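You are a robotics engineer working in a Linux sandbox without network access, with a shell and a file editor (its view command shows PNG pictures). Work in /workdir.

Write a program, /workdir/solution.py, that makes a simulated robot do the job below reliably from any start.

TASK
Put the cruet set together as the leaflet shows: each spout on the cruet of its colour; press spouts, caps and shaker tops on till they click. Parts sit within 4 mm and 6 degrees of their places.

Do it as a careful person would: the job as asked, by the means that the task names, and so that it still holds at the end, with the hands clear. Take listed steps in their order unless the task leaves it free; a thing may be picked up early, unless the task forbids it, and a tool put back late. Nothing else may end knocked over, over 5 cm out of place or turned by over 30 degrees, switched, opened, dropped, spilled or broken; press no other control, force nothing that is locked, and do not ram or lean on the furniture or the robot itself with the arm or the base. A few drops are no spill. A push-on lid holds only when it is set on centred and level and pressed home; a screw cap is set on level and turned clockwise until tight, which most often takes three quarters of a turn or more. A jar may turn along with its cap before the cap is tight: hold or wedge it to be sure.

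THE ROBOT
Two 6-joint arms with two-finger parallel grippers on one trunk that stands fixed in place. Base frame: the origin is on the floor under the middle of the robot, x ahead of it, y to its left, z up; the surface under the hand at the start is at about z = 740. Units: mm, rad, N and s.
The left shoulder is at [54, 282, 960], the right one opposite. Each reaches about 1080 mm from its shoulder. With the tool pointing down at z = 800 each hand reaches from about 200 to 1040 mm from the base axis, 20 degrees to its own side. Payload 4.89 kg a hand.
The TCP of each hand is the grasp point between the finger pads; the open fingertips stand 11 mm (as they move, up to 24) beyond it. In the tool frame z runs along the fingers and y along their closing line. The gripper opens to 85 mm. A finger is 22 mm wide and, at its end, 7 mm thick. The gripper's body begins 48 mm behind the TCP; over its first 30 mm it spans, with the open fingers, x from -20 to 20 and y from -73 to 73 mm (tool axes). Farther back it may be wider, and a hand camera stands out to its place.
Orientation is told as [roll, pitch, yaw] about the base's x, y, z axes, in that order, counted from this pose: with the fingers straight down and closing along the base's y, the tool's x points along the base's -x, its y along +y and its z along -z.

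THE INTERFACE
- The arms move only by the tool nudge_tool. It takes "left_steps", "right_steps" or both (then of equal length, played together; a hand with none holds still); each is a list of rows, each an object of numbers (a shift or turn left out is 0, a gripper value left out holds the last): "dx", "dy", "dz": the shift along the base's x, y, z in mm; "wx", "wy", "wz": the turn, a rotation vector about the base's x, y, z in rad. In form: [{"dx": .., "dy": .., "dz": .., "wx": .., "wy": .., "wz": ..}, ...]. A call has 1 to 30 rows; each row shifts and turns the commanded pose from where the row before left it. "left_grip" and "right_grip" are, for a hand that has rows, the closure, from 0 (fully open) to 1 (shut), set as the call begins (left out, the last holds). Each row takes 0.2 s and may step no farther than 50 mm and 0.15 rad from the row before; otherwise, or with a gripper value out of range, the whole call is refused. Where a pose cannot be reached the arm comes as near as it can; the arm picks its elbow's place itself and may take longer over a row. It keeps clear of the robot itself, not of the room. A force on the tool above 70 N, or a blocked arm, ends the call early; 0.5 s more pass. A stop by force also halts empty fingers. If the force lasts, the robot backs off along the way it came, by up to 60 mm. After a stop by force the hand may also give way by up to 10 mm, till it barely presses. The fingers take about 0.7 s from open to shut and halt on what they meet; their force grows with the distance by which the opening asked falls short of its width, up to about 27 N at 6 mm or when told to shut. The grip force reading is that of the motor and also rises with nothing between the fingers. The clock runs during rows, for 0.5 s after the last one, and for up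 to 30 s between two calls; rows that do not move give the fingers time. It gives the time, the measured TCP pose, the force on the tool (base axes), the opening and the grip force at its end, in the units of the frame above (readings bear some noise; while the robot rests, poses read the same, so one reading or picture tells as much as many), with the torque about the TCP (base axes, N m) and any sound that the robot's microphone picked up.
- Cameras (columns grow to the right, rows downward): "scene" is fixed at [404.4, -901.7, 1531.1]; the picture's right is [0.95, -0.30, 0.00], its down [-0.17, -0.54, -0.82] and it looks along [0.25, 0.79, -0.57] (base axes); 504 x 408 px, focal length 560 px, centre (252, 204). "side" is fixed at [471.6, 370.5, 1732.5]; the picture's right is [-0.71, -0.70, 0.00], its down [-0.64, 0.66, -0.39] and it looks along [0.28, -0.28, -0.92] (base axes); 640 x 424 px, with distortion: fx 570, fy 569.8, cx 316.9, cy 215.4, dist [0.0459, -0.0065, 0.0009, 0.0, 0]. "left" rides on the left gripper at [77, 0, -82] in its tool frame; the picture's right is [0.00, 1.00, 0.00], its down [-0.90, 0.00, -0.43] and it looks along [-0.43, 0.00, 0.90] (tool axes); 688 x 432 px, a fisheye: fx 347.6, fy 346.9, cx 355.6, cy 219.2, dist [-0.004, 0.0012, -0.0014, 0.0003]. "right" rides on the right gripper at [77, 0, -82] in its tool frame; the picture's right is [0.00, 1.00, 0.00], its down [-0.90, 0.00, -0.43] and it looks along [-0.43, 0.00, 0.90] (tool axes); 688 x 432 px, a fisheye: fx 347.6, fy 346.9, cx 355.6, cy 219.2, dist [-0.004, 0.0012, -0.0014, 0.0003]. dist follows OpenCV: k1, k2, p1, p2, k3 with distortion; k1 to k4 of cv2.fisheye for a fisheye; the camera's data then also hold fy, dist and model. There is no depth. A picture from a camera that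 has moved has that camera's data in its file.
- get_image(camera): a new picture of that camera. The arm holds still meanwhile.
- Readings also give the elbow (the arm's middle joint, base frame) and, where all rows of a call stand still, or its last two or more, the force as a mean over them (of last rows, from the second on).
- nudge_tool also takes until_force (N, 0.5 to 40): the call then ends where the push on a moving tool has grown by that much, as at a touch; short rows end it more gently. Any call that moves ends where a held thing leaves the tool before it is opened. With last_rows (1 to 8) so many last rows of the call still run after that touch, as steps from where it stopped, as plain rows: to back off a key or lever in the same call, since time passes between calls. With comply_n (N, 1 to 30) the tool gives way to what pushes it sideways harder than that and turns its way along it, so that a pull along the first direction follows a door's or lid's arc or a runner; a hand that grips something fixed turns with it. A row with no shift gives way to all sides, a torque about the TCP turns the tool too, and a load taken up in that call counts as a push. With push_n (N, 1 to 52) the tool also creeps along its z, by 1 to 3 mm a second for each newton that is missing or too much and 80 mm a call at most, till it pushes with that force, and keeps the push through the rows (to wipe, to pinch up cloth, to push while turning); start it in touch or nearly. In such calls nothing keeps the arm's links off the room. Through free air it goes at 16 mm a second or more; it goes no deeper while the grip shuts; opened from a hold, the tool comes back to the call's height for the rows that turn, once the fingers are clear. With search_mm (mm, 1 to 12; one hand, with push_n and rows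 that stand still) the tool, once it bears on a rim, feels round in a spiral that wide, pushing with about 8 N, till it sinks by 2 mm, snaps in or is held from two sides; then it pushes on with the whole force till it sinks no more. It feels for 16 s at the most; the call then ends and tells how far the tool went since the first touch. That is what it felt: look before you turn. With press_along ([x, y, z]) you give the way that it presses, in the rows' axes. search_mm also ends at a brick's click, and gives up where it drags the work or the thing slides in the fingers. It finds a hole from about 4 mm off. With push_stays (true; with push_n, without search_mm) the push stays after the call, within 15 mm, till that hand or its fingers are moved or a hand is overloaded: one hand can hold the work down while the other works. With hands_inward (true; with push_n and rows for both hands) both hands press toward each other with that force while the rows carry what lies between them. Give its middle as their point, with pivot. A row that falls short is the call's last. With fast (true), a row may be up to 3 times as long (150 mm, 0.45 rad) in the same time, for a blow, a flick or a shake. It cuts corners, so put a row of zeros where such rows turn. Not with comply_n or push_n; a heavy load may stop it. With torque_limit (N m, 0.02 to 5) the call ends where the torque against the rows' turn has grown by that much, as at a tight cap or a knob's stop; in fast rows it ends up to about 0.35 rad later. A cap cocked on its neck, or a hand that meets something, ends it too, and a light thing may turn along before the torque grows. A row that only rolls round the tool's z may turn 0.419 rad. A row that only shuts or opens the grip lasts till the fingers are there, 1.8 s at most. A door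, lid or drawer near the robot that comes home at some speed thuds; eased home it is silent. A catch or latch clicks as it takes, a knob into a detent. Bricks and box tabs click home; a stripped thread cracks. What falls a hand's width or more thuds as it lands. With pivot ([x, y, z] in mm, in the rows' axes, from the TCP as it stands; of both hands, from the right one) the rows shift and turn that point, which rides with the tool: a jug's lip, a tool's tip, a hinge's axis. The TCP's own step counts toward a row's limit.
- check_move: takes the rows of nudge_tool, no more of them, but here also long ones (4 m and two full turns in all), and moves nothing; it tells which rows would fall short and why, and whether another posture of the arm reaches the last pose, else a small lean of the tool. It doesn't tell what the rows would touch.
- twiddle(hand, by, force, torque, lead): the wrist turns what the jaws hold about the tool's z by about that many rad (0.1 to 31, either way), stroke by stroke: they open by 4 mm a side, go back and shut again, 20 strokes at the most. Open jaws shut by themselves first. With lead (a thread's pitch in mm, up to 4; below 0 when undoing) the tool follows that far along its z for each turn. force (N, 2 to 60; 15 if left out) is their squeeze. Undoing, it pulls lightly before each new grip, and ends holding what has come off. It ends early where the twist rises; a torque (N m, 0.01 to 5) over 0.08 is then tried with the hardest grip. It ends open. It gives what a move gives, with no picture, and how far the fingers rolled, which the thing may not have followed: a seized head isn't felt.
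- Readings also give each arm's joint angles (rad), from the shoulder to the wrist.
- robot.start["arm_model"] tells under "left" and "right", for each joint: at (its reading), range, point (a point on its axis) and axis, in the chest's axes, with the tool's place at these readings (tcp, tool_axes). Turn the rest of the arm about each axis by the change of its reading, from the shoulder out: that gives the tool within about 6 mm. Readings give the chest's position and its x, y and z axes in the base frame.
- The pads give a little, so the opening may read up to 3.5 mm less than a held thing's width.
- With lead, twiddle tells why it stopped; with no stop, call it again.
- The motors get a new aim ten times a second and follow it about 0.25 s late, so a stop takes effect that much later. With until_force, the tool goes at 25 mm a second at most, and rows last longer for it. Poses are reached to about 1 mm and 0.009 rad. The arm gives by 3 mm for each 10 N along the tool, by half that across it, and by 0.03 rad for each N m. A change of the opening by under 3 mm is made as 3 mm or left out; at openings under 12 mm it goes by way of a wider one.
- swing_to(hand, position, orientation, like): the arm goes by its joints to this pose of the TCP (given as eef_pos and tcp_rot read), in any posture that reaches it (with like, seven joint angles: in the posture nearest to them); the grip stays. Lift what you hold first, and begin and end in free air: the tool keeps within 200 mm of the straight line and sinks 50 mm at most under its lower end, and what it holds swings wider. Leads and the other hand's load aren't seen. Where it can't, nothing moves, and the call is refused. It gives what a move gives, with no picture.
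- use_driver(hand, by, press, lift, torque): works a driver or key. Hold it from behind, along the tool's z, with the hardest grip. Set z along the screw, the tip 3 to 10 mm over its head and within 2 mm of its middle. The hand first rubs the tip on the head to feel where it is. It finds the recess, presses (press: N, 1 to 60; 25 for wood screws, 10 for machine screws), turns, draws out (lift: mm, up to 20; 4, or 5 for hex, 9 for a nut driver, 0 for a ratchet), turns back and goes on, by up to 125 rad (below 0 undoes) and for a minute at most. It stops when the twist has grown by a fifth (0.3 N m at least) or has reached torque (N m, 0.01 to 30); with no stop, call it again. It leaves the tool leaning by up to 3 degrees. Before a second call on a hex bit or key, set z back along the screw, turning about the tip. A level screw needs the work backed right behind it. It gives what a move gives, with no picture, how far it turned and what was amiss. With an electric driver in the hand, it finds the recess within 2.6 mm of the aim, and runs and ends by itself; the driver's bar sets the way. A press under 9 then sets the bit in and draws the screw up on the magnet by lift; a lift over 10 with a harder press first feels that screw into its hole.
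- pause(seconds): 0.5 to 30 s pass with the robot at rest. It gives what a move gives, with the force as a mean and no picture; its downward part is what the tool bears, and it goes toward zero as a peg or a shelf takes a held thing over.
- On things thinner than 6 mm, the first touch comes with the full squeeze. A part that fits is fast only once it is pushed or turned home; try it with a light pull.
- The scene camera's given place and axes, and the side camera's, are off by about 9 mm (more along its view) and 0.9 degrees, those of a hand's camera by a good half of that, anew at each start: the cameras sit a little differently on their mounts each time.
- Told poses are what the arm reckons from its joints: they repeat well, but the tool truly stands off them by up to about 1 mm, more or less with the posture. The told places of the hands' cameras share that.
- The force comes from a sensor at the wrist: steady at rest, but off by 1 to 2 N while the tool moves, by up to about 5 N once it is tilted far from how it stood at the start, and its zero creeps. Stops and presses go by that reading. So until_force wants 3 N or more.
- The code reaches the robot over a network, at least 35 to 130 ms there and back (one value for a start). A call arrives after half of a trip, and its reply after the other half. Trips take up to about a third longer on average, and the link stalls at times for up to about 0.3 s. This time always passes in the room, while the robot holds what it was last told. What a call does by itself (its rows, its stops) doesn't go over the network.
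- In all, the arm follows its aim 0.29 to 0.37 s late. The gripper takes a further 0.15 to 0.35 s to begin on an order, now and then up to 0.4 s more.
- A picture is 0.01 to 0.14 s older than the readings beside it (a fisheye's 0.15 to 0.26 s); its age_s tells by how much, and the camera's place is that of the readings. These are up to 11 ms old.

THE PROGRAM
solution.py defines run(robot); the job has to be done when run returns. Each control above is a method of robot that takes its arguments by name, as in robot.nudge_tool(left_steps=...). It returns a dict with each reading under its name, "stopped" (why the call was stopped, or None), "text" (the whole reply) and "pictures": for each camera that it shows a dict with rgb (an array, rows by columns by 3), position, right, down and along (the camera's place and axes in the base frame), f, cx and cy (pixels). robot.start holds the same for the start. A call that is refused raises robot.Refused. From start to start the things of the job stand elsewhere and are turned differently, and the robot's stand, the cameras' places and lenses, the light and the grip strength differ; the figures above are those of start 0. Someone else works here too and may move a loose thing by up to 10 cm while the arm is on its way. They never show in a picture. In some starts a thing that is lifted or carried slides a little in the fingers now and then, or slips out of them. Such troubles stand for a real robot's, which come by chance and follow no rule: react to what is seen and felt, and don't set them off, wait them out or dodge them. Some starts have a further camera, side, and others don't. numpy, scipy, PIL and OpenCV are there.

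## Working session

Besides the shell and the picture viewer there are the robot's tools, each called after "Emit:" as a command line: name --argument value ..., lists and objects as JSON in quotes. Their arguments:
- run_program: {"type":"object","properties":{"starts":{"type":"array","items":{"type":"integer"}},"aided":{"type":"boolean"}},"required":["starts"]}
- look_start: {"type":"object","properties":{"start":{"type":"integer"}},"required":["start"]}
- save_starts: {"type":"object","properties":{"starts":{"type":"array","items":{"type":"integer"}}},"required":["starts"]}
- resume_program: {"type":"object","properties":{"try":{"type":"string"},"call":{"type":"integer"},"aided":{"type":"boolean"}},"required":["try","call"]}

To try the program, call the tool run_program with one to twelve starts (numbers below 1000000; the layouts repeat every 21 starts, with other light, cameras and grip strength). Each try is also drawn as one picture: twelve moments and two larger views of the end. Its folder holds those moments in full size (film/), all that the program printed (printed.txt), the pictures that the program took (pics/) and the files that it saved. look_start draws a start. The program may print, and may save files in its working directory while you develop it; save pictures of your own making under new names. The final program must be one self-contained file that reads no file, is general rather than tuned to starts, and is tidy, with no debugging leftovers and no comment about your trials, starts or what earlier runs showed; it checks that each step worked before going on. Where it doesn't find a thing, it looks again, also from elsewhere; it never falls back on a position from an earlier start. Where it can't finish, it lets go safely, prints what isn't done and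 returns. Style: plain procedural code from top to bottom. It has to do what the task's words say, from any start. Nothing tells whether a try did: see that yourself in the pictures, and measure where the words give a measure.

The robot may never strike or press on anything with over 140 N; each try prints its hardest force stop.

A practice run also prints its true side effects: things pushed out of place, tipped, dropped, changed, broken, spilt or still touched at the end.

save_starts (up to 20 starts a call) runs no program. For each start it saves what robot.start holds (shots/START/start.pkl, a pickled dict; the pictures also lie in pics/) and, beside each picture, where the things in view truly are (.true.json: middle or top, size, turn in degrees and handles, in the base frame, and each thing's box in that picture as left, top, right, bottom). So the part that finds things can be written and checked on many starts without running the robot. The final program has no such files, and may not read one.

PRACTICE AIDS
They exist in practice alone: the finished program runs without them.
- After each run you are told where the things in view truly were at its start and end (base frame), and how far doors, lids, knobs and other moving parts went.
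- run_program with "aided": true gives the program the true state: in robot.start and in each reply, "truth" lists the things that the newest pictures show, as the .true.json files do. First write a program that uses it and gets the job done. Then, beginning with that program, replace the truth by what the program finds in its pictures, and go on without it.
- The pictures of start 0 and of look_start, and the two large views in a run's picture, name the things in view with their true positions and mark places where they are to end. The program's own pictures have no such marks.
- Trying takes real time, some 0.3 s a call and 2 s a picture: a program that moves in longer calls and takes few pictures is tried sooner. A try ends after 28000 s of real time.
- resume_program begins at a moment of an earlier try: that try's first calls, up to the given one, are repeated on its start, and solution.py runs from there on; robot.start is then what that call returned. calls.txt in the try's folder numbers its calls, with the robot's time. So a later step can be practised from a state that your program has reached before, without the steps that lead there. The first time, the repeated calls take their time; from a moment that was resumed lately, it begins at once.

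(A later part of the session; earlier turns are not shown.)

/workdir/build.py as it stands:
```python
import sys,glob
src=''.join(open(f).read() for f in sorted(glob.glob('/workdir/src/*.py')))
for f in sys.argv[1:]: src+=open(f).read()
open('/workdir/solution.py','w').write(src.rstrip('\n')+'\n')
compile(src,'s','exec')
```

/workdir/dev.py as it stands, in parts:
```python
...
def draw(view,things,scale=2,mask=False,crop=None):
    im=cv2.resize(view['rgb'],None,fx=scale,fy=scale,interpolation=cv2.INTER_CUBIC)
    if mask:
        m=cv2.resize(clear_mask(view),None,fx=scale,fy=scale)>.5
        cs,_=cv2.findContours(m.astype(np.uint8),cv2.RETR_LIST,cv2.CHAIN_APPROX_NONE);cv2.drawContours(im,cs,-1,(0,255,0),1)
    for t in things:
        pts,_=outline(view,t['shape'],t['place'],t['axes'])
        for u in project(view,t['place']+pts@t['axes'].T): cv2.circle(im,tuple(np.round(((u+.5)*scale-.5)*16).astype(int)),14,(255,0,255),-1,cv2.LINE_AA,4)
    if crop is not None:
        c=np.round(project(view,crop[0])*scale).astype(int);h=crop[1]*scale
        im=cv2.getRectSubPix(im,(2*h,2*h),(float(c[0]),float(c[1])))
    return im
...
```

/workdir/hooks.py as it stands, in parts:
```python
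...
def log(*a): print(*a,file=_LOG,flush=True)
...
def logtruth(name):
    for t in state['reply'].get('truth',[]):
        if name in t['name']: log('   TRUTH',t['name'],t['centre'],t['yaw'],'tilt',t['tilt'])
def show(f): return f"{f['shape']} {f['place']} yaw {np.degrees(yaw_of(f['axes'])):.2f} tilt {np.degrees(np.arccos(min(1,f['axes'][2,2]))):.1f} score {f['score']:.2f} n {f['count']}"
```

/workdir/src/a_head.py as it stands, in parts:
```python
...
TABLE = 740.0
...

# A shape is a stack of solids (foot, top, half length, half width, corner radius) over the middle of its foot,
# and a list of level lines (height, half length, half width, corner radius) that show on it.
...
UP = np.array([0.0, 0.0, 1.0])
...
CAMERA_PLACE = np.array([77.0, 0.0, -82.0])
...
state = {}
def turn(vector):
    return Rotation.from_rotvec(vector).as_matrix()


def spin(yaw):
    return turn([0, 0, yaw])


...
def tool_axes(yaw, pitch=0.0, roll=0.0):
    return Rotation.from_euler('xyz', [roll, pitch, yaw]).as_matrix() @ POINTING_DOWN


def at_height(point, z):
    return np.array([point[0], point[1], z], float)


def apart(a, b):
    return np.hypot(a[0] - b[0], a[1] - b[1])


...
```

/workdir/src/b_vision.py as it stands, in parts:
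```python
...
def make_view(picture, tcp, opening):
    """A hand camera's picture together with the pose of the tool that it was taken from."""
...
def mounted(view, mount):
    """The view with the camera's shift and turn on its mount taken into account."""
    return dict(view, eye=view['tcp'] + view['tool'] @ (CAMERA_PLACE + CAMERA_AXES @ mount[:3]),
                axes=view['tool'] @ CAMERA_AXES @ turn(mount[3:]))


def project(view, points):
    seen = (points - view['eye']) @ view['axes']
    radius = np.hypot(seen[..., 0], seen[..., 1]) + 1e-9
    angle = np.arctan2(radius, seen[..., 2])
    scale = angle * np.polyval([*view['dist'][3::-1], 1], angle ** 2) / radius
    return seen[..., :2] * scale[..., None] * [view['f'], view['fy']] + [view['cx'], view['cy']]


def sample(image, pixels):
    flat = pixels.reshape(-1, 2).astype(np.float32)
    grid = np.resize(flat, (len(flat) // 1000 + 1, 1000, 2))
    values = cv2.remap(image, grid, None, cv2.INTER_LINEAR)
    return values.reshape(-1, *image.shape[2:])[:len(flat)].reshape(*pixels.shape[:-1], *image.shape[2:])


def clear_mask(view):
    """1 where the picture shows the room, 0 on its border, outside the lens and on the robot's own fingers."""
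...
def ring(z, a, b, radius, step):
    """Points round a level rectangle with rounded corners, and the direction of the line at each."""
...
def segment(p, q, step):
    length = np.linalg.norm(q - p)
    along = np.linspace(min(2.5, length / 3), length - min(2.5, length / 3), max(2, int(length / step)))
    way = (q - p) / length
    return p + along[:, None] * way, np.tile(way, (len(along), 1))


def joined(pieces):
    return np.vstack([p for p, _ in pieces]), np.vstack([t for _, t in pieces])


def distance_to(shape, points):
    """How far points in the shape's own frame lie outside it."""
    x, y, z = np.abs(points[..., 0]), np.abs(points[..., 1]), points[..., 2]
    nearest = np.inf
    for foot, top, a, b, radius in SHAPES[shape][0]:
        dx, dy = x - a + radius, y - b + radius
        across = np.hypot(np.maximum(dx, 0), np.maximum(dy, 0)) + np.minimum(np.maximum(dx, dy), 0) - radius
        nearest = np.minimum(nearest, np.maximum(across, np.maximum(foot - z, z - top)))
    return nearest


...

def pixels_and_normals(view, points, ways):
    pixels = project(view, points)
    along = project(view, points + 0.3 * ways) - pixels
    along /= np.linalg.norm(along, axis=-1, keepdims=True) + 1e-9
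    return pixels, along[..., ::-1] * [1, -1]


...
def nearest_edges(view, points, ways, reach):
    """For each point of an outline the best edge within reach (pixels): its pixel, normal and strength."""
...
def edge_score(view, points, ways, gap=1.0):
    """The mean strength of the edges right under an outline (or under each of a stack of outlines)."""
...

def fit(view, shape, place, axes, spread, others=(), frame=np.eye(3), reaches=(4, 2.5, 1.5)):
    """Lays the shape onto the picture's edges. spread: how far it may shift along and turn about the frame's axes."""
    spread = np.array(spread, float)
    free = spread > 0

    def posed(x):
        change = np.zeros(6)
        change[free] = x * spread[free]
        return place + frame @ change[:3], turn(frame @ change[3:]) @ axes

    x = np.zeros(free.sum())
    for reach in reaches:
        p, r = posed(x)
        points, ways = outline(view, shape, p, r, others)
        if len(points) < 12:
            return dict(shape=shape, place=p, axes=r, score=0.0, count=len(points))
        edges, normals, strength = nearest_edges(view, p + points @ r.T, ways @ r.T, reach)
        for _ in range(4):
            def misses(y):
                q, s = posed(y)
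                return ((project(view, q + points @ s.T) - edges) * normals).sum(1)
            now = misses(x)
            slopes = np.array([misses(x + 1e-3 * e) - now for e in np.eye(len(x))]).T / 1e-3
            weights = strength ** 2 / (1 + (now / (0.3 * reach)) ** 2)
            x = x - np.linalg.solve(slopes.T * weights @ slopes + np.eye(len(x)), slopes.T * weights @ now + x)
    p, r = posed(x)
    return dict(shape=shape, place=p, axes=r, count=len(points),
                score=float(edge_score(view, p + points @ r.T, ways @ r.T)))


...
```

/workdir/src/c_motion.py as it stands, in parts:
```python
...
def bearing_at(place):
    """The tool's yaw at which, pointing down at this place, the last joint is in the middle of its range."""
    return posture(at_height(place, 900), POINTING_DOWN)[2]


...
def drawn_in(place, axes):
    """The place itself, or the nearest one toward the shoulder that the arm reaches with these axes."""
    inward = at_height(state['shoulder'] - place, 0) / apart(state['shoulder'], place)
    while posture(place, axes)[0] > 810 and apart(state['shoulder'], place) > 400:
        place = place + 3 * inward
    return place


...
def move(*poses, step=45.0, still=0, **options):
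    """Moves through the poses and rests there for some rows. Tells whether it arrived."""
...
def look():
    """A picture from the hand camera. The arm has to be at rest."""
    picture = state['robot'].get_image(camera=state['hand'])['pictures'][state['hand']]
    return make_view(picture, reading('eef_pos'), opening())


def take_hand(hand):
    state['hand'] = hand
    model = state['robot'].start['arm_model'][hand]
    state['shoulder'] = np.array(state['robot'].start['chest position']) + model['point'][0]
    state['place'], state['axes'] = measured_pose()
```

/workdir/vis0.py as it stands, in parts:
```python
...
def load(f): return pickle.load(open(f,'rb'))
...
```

```bash
cd /workdir; python3 - <<'E'
s=open('src/a_head.py').read()
i=s.index("# A shape is"); j=s.index("UP = np")
s=s[:i]+'''# A shape is a stack of solids (foot, top, half length, half width, corner radius) over the middle of its foot.
SOLIDS = {
    'stand': [(0, 46, 93, 65, 0)],
    'tray': [(0, 12, 130, 150, 18)],
    'short': [(0, 34, 56, 3, 0)],
    'long': [(0, 34, 84, 3, 0)],
    'bottle': [(0, 61.5, 23, 23, 3), (61.5, 76, 16.6, 16.6, 16.6), (76, 87.8, 13.6, 13.6, 13.6)],
    'spout': [(0, 15.2, 17.8, 17.8, 17.8), (15.2, 22, 8, 8, 8), (22, 32, 3.7, 3.7, 3.7)],
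    'top': [(0, 14.6, 18, 18, 18)],
    'cap': [(0, 15, 8, 8, 8)],
}
HOLLOWS = {'stand': (12, 60, 81, 53, 0), 'tray': (4, 30, 126, 146, 14)}
# Further level lines (height, half length, half width, corner radius) that show on a shape.
LINES = {'stand': [(46, 81, 53, 0)], 'bottle': [(88, 10, 10, 10)], 'top': [(16, 16.6, 16.6, 16.6)],
         'cap': [(16, 7, 7, 7)]}
# The lines by which a shape is first spotted, and the turn after which it looks the same (0 if it is round).
MARKS = {'stand': [(46, 93, 65, 0), (46, 81, 53, 0)], 'tray': [(12, 130, 150, 18)], 'short': [(34, 56, 3, 0)],
         'long': [(34, 84, 3, 0)], 'bottle': [(88, 13.6, 13.6, 13.6), (88, 10, 10, 10)],
         'spout': [(15, 17.8, 17.8, 17.8)], 'top': [(15, 17.5, 17.5, 17.5)], 'cap': [(15, 7.7, 7.7, 7.7)]}
PERIOD = {'stand': np.pi, 'tray': np.pi, 'short': np.pi, 'long': np.pi, 'bottle': np.pi / 2,
          'spout': 0, 'top': 0, 'cap': 0}

'''+s[j:]
s+='''

def thing(shape, place, axes, **more):
    return dict(shape=shape, place=np.array(place, float), axes=axes, **more)


def height_of(shape):
    return SOLIDS[shape][-1][1]


def middle_of(item):
    return item['place'] + item['axes'][:, 2] * height_of(item['shape']) / 2


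def radius_of(shape):
    """The radius of a ball round the shape's middle that holds all of it."""
    _, _, a, b, corner = SOLIDS[shape][0]
    return np.hypot(np.hypot(a - corner, b - corner) + corner, height_of(shape) / 2)


def solid_distance(solid, points):
    foot, top, a, b, radius = solid
    dx, dy, z = np.abs(points[..., 0]) - a + radius, np.abs(points[..., 1]) - b + radius, points[..., 2]
    across = np.hypot(np.maximum(dx, 0), np.maximum(dy, 0)) + np.minimum(np.maximum(dx, dy), 0) - radius
    return np.maximum(across, np.maximum(foot - z, z - top))


def distance_to(item, points):
    """How far points lie outside a thing."""
    points = (points - item['place']) @ item['axes']
    distance = np.min([solid_distance(solid, points) for solid in SOLIDS[item['shape']]], axis=0)
    if item['shape'] in HOLLOWS:
        distance = np.maximum(distance, -solid_distance(HOLLOWS[item['shape']], points))
    return distance
'''
open('src/a_head.py','w').write(s)

s=open('src/b_vision.py').read()
i=s.index("def distance_to"); j=s.index("def pixels_and_normals")
s=s[:i]+'''def in_sight(view, item, points, others):
    """Which of these points on a thing are hidden neither by itself, nor by other things, nor by the fingers."""
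    rays = (view['eye'] - points) / np.linalg.norm(view['eye'] - points, axis=1)[:, None]
    way = (points[:, None] + rays[:, None] * np.r_[1:12:1.5, 12:150:3.5][:, None]).astype(np.float32)
    keep = (sample(clear_mask(view), project(view, points)) > 0.99) & (distance_to(item, way).min(1) > -0.15)
    sight = (view['eye'] - middle_of(item)) / np.linalg.norm(view['eye'] - middle_of(item))
    for other in others:
        aside = np.linalg.norm(np.cross(middle_of(other) - middle_of(item), sight))
        if keep.any() and aside < radius_of(item['shape']) + radius_of(other['shape']):
            keep[keep] = distance_to(other, way[keep][:, 1:]).min(1) > 0.7
    return keep


def outline(view, item, others=(), step=2.0):
    """The edges of a thing that the view can show: points and directions in the thing's own frame."""
    eye = (view['eye'] - item['place']) @ item['axes']
    pieces = [ring(*line, step) for line in LINES.get(item['shape'], [])]
    slant = np.hypot(*eye[:2]) / np.linalg.norm(eye)
    angles = np.linspace(0, 2 * np.pi, 180, endpoint=False) + 0.01
    normals = np.c_[np.cos(angles), np.sin(angles)]
    for foot, top, a, b, radius in SOLIDS[item['shape']]:
        pieces.append(ring(top, a, b, radius, step))
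        if foot == 0:
            pieces.append(ring(foot, a, b, radius, step))
        wall = np.sign(normals) * [a - radius, b - radius] + radius * normals
        facing = ((eye[:2] - wall) * normals).sum(1) > 0
        if slant > 0.2:
            pieces += [segment(np.r_[xy, foot], np.r_[xy, top], step / slant)
                       for xy in wall[facing != np.roll(facing, 1)]]
    points, ways = joined(pieces)
    keep = in_sight(view, item, item['place'] + points @ item['axes'].T, others)
    return points[keep], ways[keep]


'''+s[j:]
i=s.index("def fit(view"); 
s=s[:i]+'''def fit(view, item, spread, others=(), frame=np.eye(3)):
    """Lays a thing onto the picture's edges. spread: how far it may shift along and turn about the frame's axes."""
    spread = np.array(spread, float)
    free = spread > 0
    pivot = item.get('pivot', middle_of(item))

    def posed(x):
        change = np.zeros(6)
        change[free] = x * spread[free]
        rotation = turn(frame @ change[3:])
        return pivot + frame @ change[:3] + rotation @ (item['place'] - pivot), rotation @ item['axes']

    points, ways = outline(view, item, others)
    if len(points) < 12:
        return dict(item, score=0.0, count=len(points))
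    x = np.zeros(free.sum())
    for reach in (4, 2.5, 1.5):
        p, r = posed(x)
        edges, normals, strength = nearest_edges(view, p + points @ r.T, ways @ r.T, reach)

        def misses(y):
            q, s = posed(y)
            return ((project(view, q + points @ s.T) - edges) * normals).sum(1)
        now = misses(x)
        slopes = np.array([misses(x + 1e-3 * e) - now for e in np.eye(len(x))]).T / 1e-3
        for _ in range(4):
            weights = strength ** 2 / (1 + (now / (0.3 * reach)) ** 2)
            change = -np.linalg.solve(slopes.T * weights @ slopes + np.eye(len(x)), slopes.T * weights @ now + x)
            x, now = x + change, now + slopes @ change
    p, r = posed(x)
    return dict(item, place=p, axes=r, count=len(points), score=float(edge_score(view, p + points @ r.T, ways @ r.T)))


def search(view, item, radius, step, yaws=(0.0,), others=()):
    """The pose near this one, shifted and turned on the level, whose outline lies best on the edges."""
    grid = np.arange(-int(radius / step), int(radius / step) + 1) * step
    shifts = np.array([[x, y, 0] for x in grid for y in grid if np.hypot(x, y) <= radius + 1e-6])
    gap = max(1.0, 0.7 * step * view['f'] / np.linalg.norm(view['eye'] - item['place']))
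    best = dict(item, score=-1.0)
    for yaw in yaws:
        turned = dict(item, place=middle_of(item) + spin(yaw) @ (item['place'] - middle_of(item)),
                      axes=spin(yaw) @ item['axes'])
        points, ways = outline(view, turned, others, step=max(2.5, radius_of(item['shape']) / 14))
        if len(points) >= 10:
            scores = edge_score(view, turned['place'] + shifts[:, None] + points @ turned['axes'].T,
                                ways @ turned['axes'].T, gap)
            if scores.max() > best['score']:
                best = dict(turned, place=turned['place'] + shifts[scores.argmax()], score=scores.max())
    return best


def measure(view, item, radius=2, others=(), yaws=(0.0,)):
    """Finds a thing again within the radius of where it was, at the same height."""
    found = search(view, item, radius, 1.0 if radius < 8 else 2.0, yaws, others)
    return fit(view, found, [2, 2, 0, 0, 0, 0.05 if PERIOD[item['shape']] else 0], others)


def fit_mount(views, stand):
    """The camera's shift and turn on its mount, from views of the stand. Also gives the median miss in pixels."""
    x = np.r_[state['mount'], np.zeros(4)]
    spread = np.r_[4, 4, 8, 0.01, 0.01, 0.01, 30, 30, 0.5, 0.3]

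    def posed(y, lift=0):
        return dict(stand, place=stand['place'] + y[6:9] + lift * UP, axes=spin(y[9]) @ stand['axes'])

    def misses(y):
        p, r = posed(y)['place'], posed(y)['axes']
        return np.concatenate([((project(mounted(view, y[:6]), p + points @ r.T) - edges) * normals).sum(1) * strength
                               for view, (points, edges, normals, strength) in zip(views, outlines)] + [y / spread])

    for lifts, radius, yaws in ((np.arange(-16, 17, 4), 16, (-0.03, 0, 0.03)), ([0], 4, [0])):
        outlines = []
        for view in views:
            view = mounted(view, x[:6])
            own = max((search(view, posed(x, lift), radius, 2, yaws) for lift in lifts), key=lambda t: t['score'])
            own = fit(view, own, [5, 5, 5, 0.01, 0.01, 0.05])
            points, ways = outline(view, own)
            edges = nearest_edges(view, own['place'] + points @ own['axes'].T, ways @ own['axes'].T, 1.5)
            outlines.append((points, *edges))
        for scale in (5, 0.5):
            x = least_squares(misses, x, x_scale=spread, loss='soft_l1', f_scale=scale).x
    return x[:6], posed(x), np.median(np.abs(misses(x)))


# ---------------------------------------------------------------- spotting things

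def spot(view, shape, centre, half, count):
    """The likeliest poses of an upright shape on the level of the centre and up to half (mm) to its sides."""
    step = 2.5 if shape in HOLLOWS else 1.5
    size = cv2.getOptimalDFTSize(int(2 * (half + radius_of(shape)) / step))
    grid = (np.arange(size) - size // 2) * step
    level = centre + np.dstack([*np.meshgrid(grid, grid), np.zeros((size, size))])
    pixels = project(view, level + MARKS[shape][0][0] * UP)
    image = sample(view['image'], pixels)
    slopes = [cv2.Sobel(image, cv2.CV_32F, *order, scale=0.25) for order in ((1, 0), (0, 1))]
    doubled = ((slopes[0] + 1j * slopes[1]) ** 2).sum(2)
    contrast = np.sqrt(np.abs(doubled)) + 1e-3
    strength = contrast / (contrast + 8 + 0.08 * np.linalg.norm(image, axis=2))
    clear = cv2.erode(sample(clear_mask(view), pixels), np.ones((3, 3), np.uint8))
    spectrum = np.fft.fft2(doubled / contrast ** 2 * strength * clear)
    points, ways = joined([ring(*line, step / 2) for line in MARKS[shape]])
    _, a, b, corner = MARKS[shape][0]
    yaws = [0.0] if a == corner else np.arange(0, np.pi, 1.6 * step / max(a, b))
    best, turns = np.full((size, size), -1.0), np.zeros((size, size))
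    for yaw in yaws:
        cells = np.round(points @ spin(yaw).T / step).astype(int) % size
        pattern = np.zeros((size, size), np.complex64)
        np.add.at(pattern, (cells[:, 1], cells[:, 0]), -((ways[:, 0] + 1j * ways[:, 1]) * np.exp(1j * yaw)) ** 2)
        scores = np.fft.ifft2(spectrum * np.conj(np.fft.fft2(pattern))).real / len(points)
        turns[scores > best] = yaw
        best = np.maximum(best, scores)
    best[np.abs(level - centre).max(2) > half] = -1
    found = []
    for _ in range(count):
        cell = np.unravel_index(best.argmax(), best.shape)
        found.append(thing(shape, level[cell], spin(turns[cell]), score=best[cell]))
        best[np.linalg.norm(level - level[cell], axis=2) < max(14, min(a, b) / 2)] = -1
    return found


def shade_of(view, item, others=()):
    """The median colour of the walls of a thing's lowest solid and of its top, and how many points of it showed."""
    foot, top, a, b, corner = SOLIDS[item['shape']][0]
    inset = [2.5] if item['shape'] != 'tray' else [12, 25, 40]
    lines = [(top + 0.5, a - k, b - k, max(corner - k, 0)) for k in inset]
    if item['shape'] == 'tray':
        lines = [(5, *line[1:]) for line in lines]
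    else:
        lines += [(z, a + 0.2, b + 0.2, corner + 0.2) for z in np.arange(foot + 4, top - 2, 4)]
    points = item['place'] + joined([ring(*line, 3) for line in lines])[0] @ item['axes'].T
    points = points[in_sight(view, item, points, others)]
    if len(points) == 0:
        return np.ones(3), 0
    return np.median(sample(view['image'], project(view, points)), axis=0), len(points)
'''
open('src/b_vision.py','w').write(s)
s=open('dev.py').read().replace("outline(view,t['shape'],t['place'],t['axes'])","outline(view,t,t.get('others',()))")
s+='''
def shot(k,cam):
    s=pickle.load(open(f'/workdir/shots/{k}/start.pkl','rb'))
    return make_view(s['pictures'][cam],s[cam+'_eef_pos'],85.2)
SH={'stand':'stand','short':'short','long':'long','spout cap':'cap','spout':'spout','cruet':'bottle','shaker':'bottle'}
def shape_of(name): return [v for k,v in SH.items() if k in name][0]
def truths(k):
    T={}
    for f in glob.glob(f'/workdir/shots/{k}/pics/*.true.json'):
        for t in json.load(open(f))['things']: T[(t['name'],tuple(t['centre']))]=thing(shape_of(t['name']),[*t['centre'][:2],t['foot_top_z'][0]],spin(np.radians(t['yaw'])),name=t['name'])
    return list(T.values())
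'''
open('dev.py','w').write(s)
E
cat > /tmp/t.py <<'E'
import sys,time; sys.path.insert(0,'/workdir')
from dev import *
for k in range(20):
    T=truths(k); st=[t for t in T if t['shape']=='stand'][0]
    v=shot(k,'left'); t0=time.time()
    c=spot(v,'stand',st['place']+[60,-80,0],330,4); t1=time.time()
    out=[]
    for x in c:
        f=max((fit(v,search(v,dict(x,place=x['place']+UP*l),8,2),[5,5,5,0,0,.05]) for l in (-10,0,10)),key=lambda t:t['score'])
        out.append(f"{apart(x['place'],st['place']):.0f}mm {x['score']:.2f}/{f['score']:.2f}/{f['count']}")
    t2=time.time()
    c=spot(v,'tray',st['place']+[0,0,0],420,3)
    print(k,'%.1f %.1f %.1f'%(t1-t0,t2-t1,time.time()-t2),int(apart(v['eye'],st['place'])),out,[(x['place'][:2].round().tolist(),round(x['score'],2)) for x in c])
E
python3 /tmp/t.py
```

```text
0 0.3 0.1 0.8 257 ['8mm 0.49/0.37/614', '41mm 0.32/0.22/654', '232mm 0.31/0.25/637', '243mm 0.30/0.22/647'] [([974.0, 268.0], np.float64(0.5)), ([806.0, 71.0], np.float64(0.37)), ([739.0, 126.0], np.float64(0.36))]
1 0.2 0.1 0.8 471 ['45mm 0.48/0.26/684', '38mm 0.31/0.24/683', '241mm 0.26/0.19/677', '159mm 0.26/0.16/774'] [([466.0, 874.0], np.float64(0.54)), ([400.0, 882.0], np.float64(0.27)), ([416.0, 282.0], np.float64(0.26))]
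2 0.2 0.1 0.8 215 ['2mm 0.60/0.42/613', '33mm 0.37/0.25/639', '248mm 0.33/0.24/684', '274mm 0.29/0.17/772'] [([988.0, 209.0], np.float64(0.36)), ([756.0, 74.0], np.float64(0.32)), ([683.0, 2.0], np.float64(0.32))]
3 0.2 0.2 1.0 515 ['2mm 0.45/0.36/668', '43mm 0.28/0.20/778', '201mm 0.25/0.14/637', '162mm 0.25/0.15/776'] [([458.0, 808.0], np.float64(0.47)), ([383.0, 505.0], np.float64(0.32)), ([393.0, 820.0], np.float64(0.31))]
4 0.2 0.1 1.1 502 ['55mm 0.33/0.22/755', '7mm 0.30/0.37/650', '92mm 0.20/0.17/766', '167mm 0.20/0.15/481'] [([448.0, 824.0], np.float64(0.51)), ([382.0, 809.0], np.float64(0.32)), ([355.0, 519.0], np.float64(0.3))]
5 0.2 0.1 1.1 357 ['277mm 0.36/0.21/768', '252mm 0.33/0.19/766', '213mm 0.31/0.18/772', '2mm 0.27/0.36/476'] [([759.0, 250.0], np.float64(0.45)), ([606.0, 4.0], np.float64(0.43)), ([1014.0, 390.0], np.float64(0.39))]
6 0.2 0.1 1.1 350 ['12mm 0.37/0.40/529', '267mm 0.29/0.18/776', '101mm 0.29/0.16/661', '34mm 0.28/0.19/566'] [([1020.0, 246.0], np.float64(0.53)), ([838.0, 28.0], np.float64(0.4)), ([760.0, 108.0], np.float64(0.37))]
7 0.2 0.1 0.9 305 ['6mm 0.46/0.40/680', '250mm 0.34/0.26/712', '280mm 0.33/0.24/698', '234mm 0.33/0.29/629'] [([1008.0, 371.0], np.float64(0.46)), ([882.0, -209.0], np.float64(0.34)), ([798.0, 61.0], np.float64(0.33))]
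8 0.2 0.1 0.7 282 ['6mm 0.45/0.47/628', '305mm 0.32/0.20/762', '245mm 0.31/0.23/613', '257mm 0.31/0.21/685'] [([1010.0, 296.0], np.float64(0.52)), ([562.0, 350.0], np.float64(0.35)), ([828.0, 106.0], np.float64(0.35))]
9 0.2 0.1 0.8 764 ['11mm 0.47/0.45/638', '253mm 0.30/0.16/775', '121mm 0.30/0.16/679', '66mm 0.29/0.22/641'] [([564.0, -158.0], np.float64(0.35)), ([712.0, 80.0], np.float64(0.27)), ([502.0, -132.0], np.float64(0.27))]
10 0.2 0.2 0.8 323 ['6mm 0.48/0.41/654', '257mm 0.35/0.21/766', '303mm 0.32/0.19/768', '34mm 0.30/0.25/673'] [([996.0, 240.0], np.float64(0.53)), ([543.0, -134.0], np.float64(0.48)), ([696.0, 80.0], np.float64(0.34))]
11 0.2 0.1 0.9 286 ['4mm 0.44/0.40/484', '255mm 0.38/0.20/754', '255mm 0.33/0.23/620', '223mm 0.31/0.21/770'] [([608.0, -45.0], np.float64(0.37)), ([783.0, 238.0], np.float64(0.34)), ([1038.0, 375.0], np.float64(0.32))]
12 0.2 0.1 0.6 249 ['2mm 0.56/0.42/703', '45mm 0.35/0.19/770', '32mm 0.34/0.19/701', '249mm 0.34/0.18/768'] [([999.0, 278.0], np.float64(0.46)), ([756.0, 121.0], np.float64(0.43)), ([806.0, 68.0], np.float64(0.39))]
13 0.2 0.1 0.8 580 ['245mm 0.29/0.23/526', '167mm 0.24/0.19/725', '221mm 0.24/0.16/776', '276mm 0.22/0.12/504'] [([408.0, 916.0], np.float64(0.35)), ([506.0, 809.0], np.float64(0.34)), ([148.0, 844.0], np.float64(0.32))]
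14 0.2 0.1 1.0 508 ['236mm 0.36/0.22/680', '198mm 0.25/0.15/774', '2mm 0.25/0.37/355', '66mm 0.24/0.17/691'] [([446.0, 878.0], np.float64(0.54)), ([358.0, 910.0], np.float64(0.34)), ([101.0, 720.0], np.float64(0.31))]
15 0.2 0.1 0.9 747 ['6mm 0.26/0.35/402', '148mm 0.22/0.21/595', '264mm 0.21/0.13/778', '240mm 0.21/0.29/479'] [([690.0, 53.0], np.float64(0.31)), ([562.0, -212.0], np.float64(0.24)), ([822.0, -67.0], np.float64(0.23))]
16 0.2 0.1 0.9 337 ['11mm 0.45/0.42/615', '249mm 0.36/0.23/695', '51mm 0.30/0.23/736', '53mm 0.30/0.23/704'] [([554.0, -63.0], np.float64(0.49)), ([688.0, 182.0], np.float64(0.34)), ([831.0, 102.0], np.float64(0.31))]
17 0.2 0.1 0.8 351 ['8mm 0.36/0.45/544', '275mm 0.36/0.26/768', '233mm 0.35/0.21/758', '194mm 0.34/0.21/774'] [([602.0, -126.0], np.float64(0.39)), ([754.0, 84.0], np.float64(0.39)), ([1002.0, 231.0], np.float64(0.36))]
18 0.2 0.1 0.8 262 ['5mm 0.53/0.45/679', '234mm 0.35/0.23/764', '267mm 0.33/0.22/756', '33mm 0.31/0.19/765'] [([971.0, 263.0], np.float64(0.45)), ([781.0, 68.0], np.float64(0.44)), ([586.0, -112.0], np.float64(0.44))]
19 0.2 0.1 0.8 285 ['8mm 0.39/0.45/634', '269mm 0.35/0.22/716', '34mm 0.33/0.27/677', '239mm 0.32/0.18/770'] [([1012.0, 287.0], np.float64(0.44)), ([585.0, 367.0], np.float64(0.4)), ([730.0, 114.0], np.float64(0.38))]
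```

```bash
cd /workdir; cat >> src/c_motion.py <<'E'


def travel(place, axes, height, **options):
    """Goes up to this height, over to the place and down to it."""
    start, start_axes = state['place'], state['axes']
    over = drawn_in(at_height(place, max(height, place[2])), axes)
    poses = [(over, axes)] + [(place, axes)] * bool(np.linalg.norm(over - place) > 1)
    if start[2] < height - 1:
        poses.insert(0, (drawn_in(at_height(start, height), start_axes), start_axes))
    return move(*poses, **options)


def look_at(target, distance, yaw=0.0, pitch=0.15):
    """A picture of the target from this far off, or from as near as the arm gets. yaw is counted from the arm's."""
    axes = tool_axes(bearing_at(target) + yaw, pitch)
    place = target - axes @ (CAMERA_PLACE + distance * np.array([-0.31, 0, 0.95]))
    place = drawn_in(at_height(place, max(place[2], state['clear'])), axes)
    travel(place, axes, state['clear'], still=3)
    return look()
E
cat > exp4.py <<'E'
def settle(view,c):
    return max((fit(view,search(view,dict(c,place=c['place']+UP*l),10,2,(-.03,0,.03)),[5,5,5,0,0,.05]) for l in (-12,0,12)),key=lambda t:t['score'])
def run(robot):
    state.update(robot=robot,reply=robot.start,mount=np.zeros(6),clear=900.)
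    take_hand('right'); move((np.array([330.,-420,1150]),tool_axes(0)))
    take_hand('left')
    c=robot.start['pictures']['scene']; p=np.array(c['position']); a=np.array(c['along']); aim=p+a*(TABLE-p[2])/a[2]
    v=look_at(aim,450)
    cs=[settle(v,c) for c in spot(v,'stand',aim,330,4)]; [log(show(c)) for c in cs]
    stand=max(cs,key=lambda t:t['score']); stand['place'][2]=TABLE
    views=[look_at(stand['place']+40*UP,d,yaw,pitch) for yaw,pitch,d in ((0,0,230),(-1.8,0,200),(-.6,-.35,210),(.6,.35,210),(1.8,0,200))]
    state['mount'],stand,res=fit_mount(views,stand)
    log('mount',state['mount'][:3],np.degrees(state['mount'][3:]),show(stand),res); logtruth('stand')
    v=look_at(stand['place'],480)
    cs=[measure(v,c,8,yaws=(-.02,0,.02)) for c in spot(v,'tray',stand['place'],420,8)]
    for c in cs: c['shade']=shade_of(v,c)[0]; log(show(c),c['shade'])
    cs=[c for c in cs if apart(c['place'],stand['place'])>180]
    teal=max(cs,key=lambda c:c['score']+(c['shade'][1]>1.15*c['shade'][0]))
    grey=max([c for c in cs if apart(c['place'],teal['place'])>350],key=lambda c:c['score'])
    for t in (grey,teal):
        log('TRAY',show(t))
        look_at(t['place'],300,0,0); look_at(t['place'],300,0.9,.3)
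    print(res)
E
python3 - <<'E'
s=open('/workdir/hooks.py').read()
s=s.replace("n {f['count']}","n {f.get('count')}")
open('/workdir/hooks.py','w').write(s)
E
python3 build.py hooks.py exp4.py
```

```text
(no output)
```

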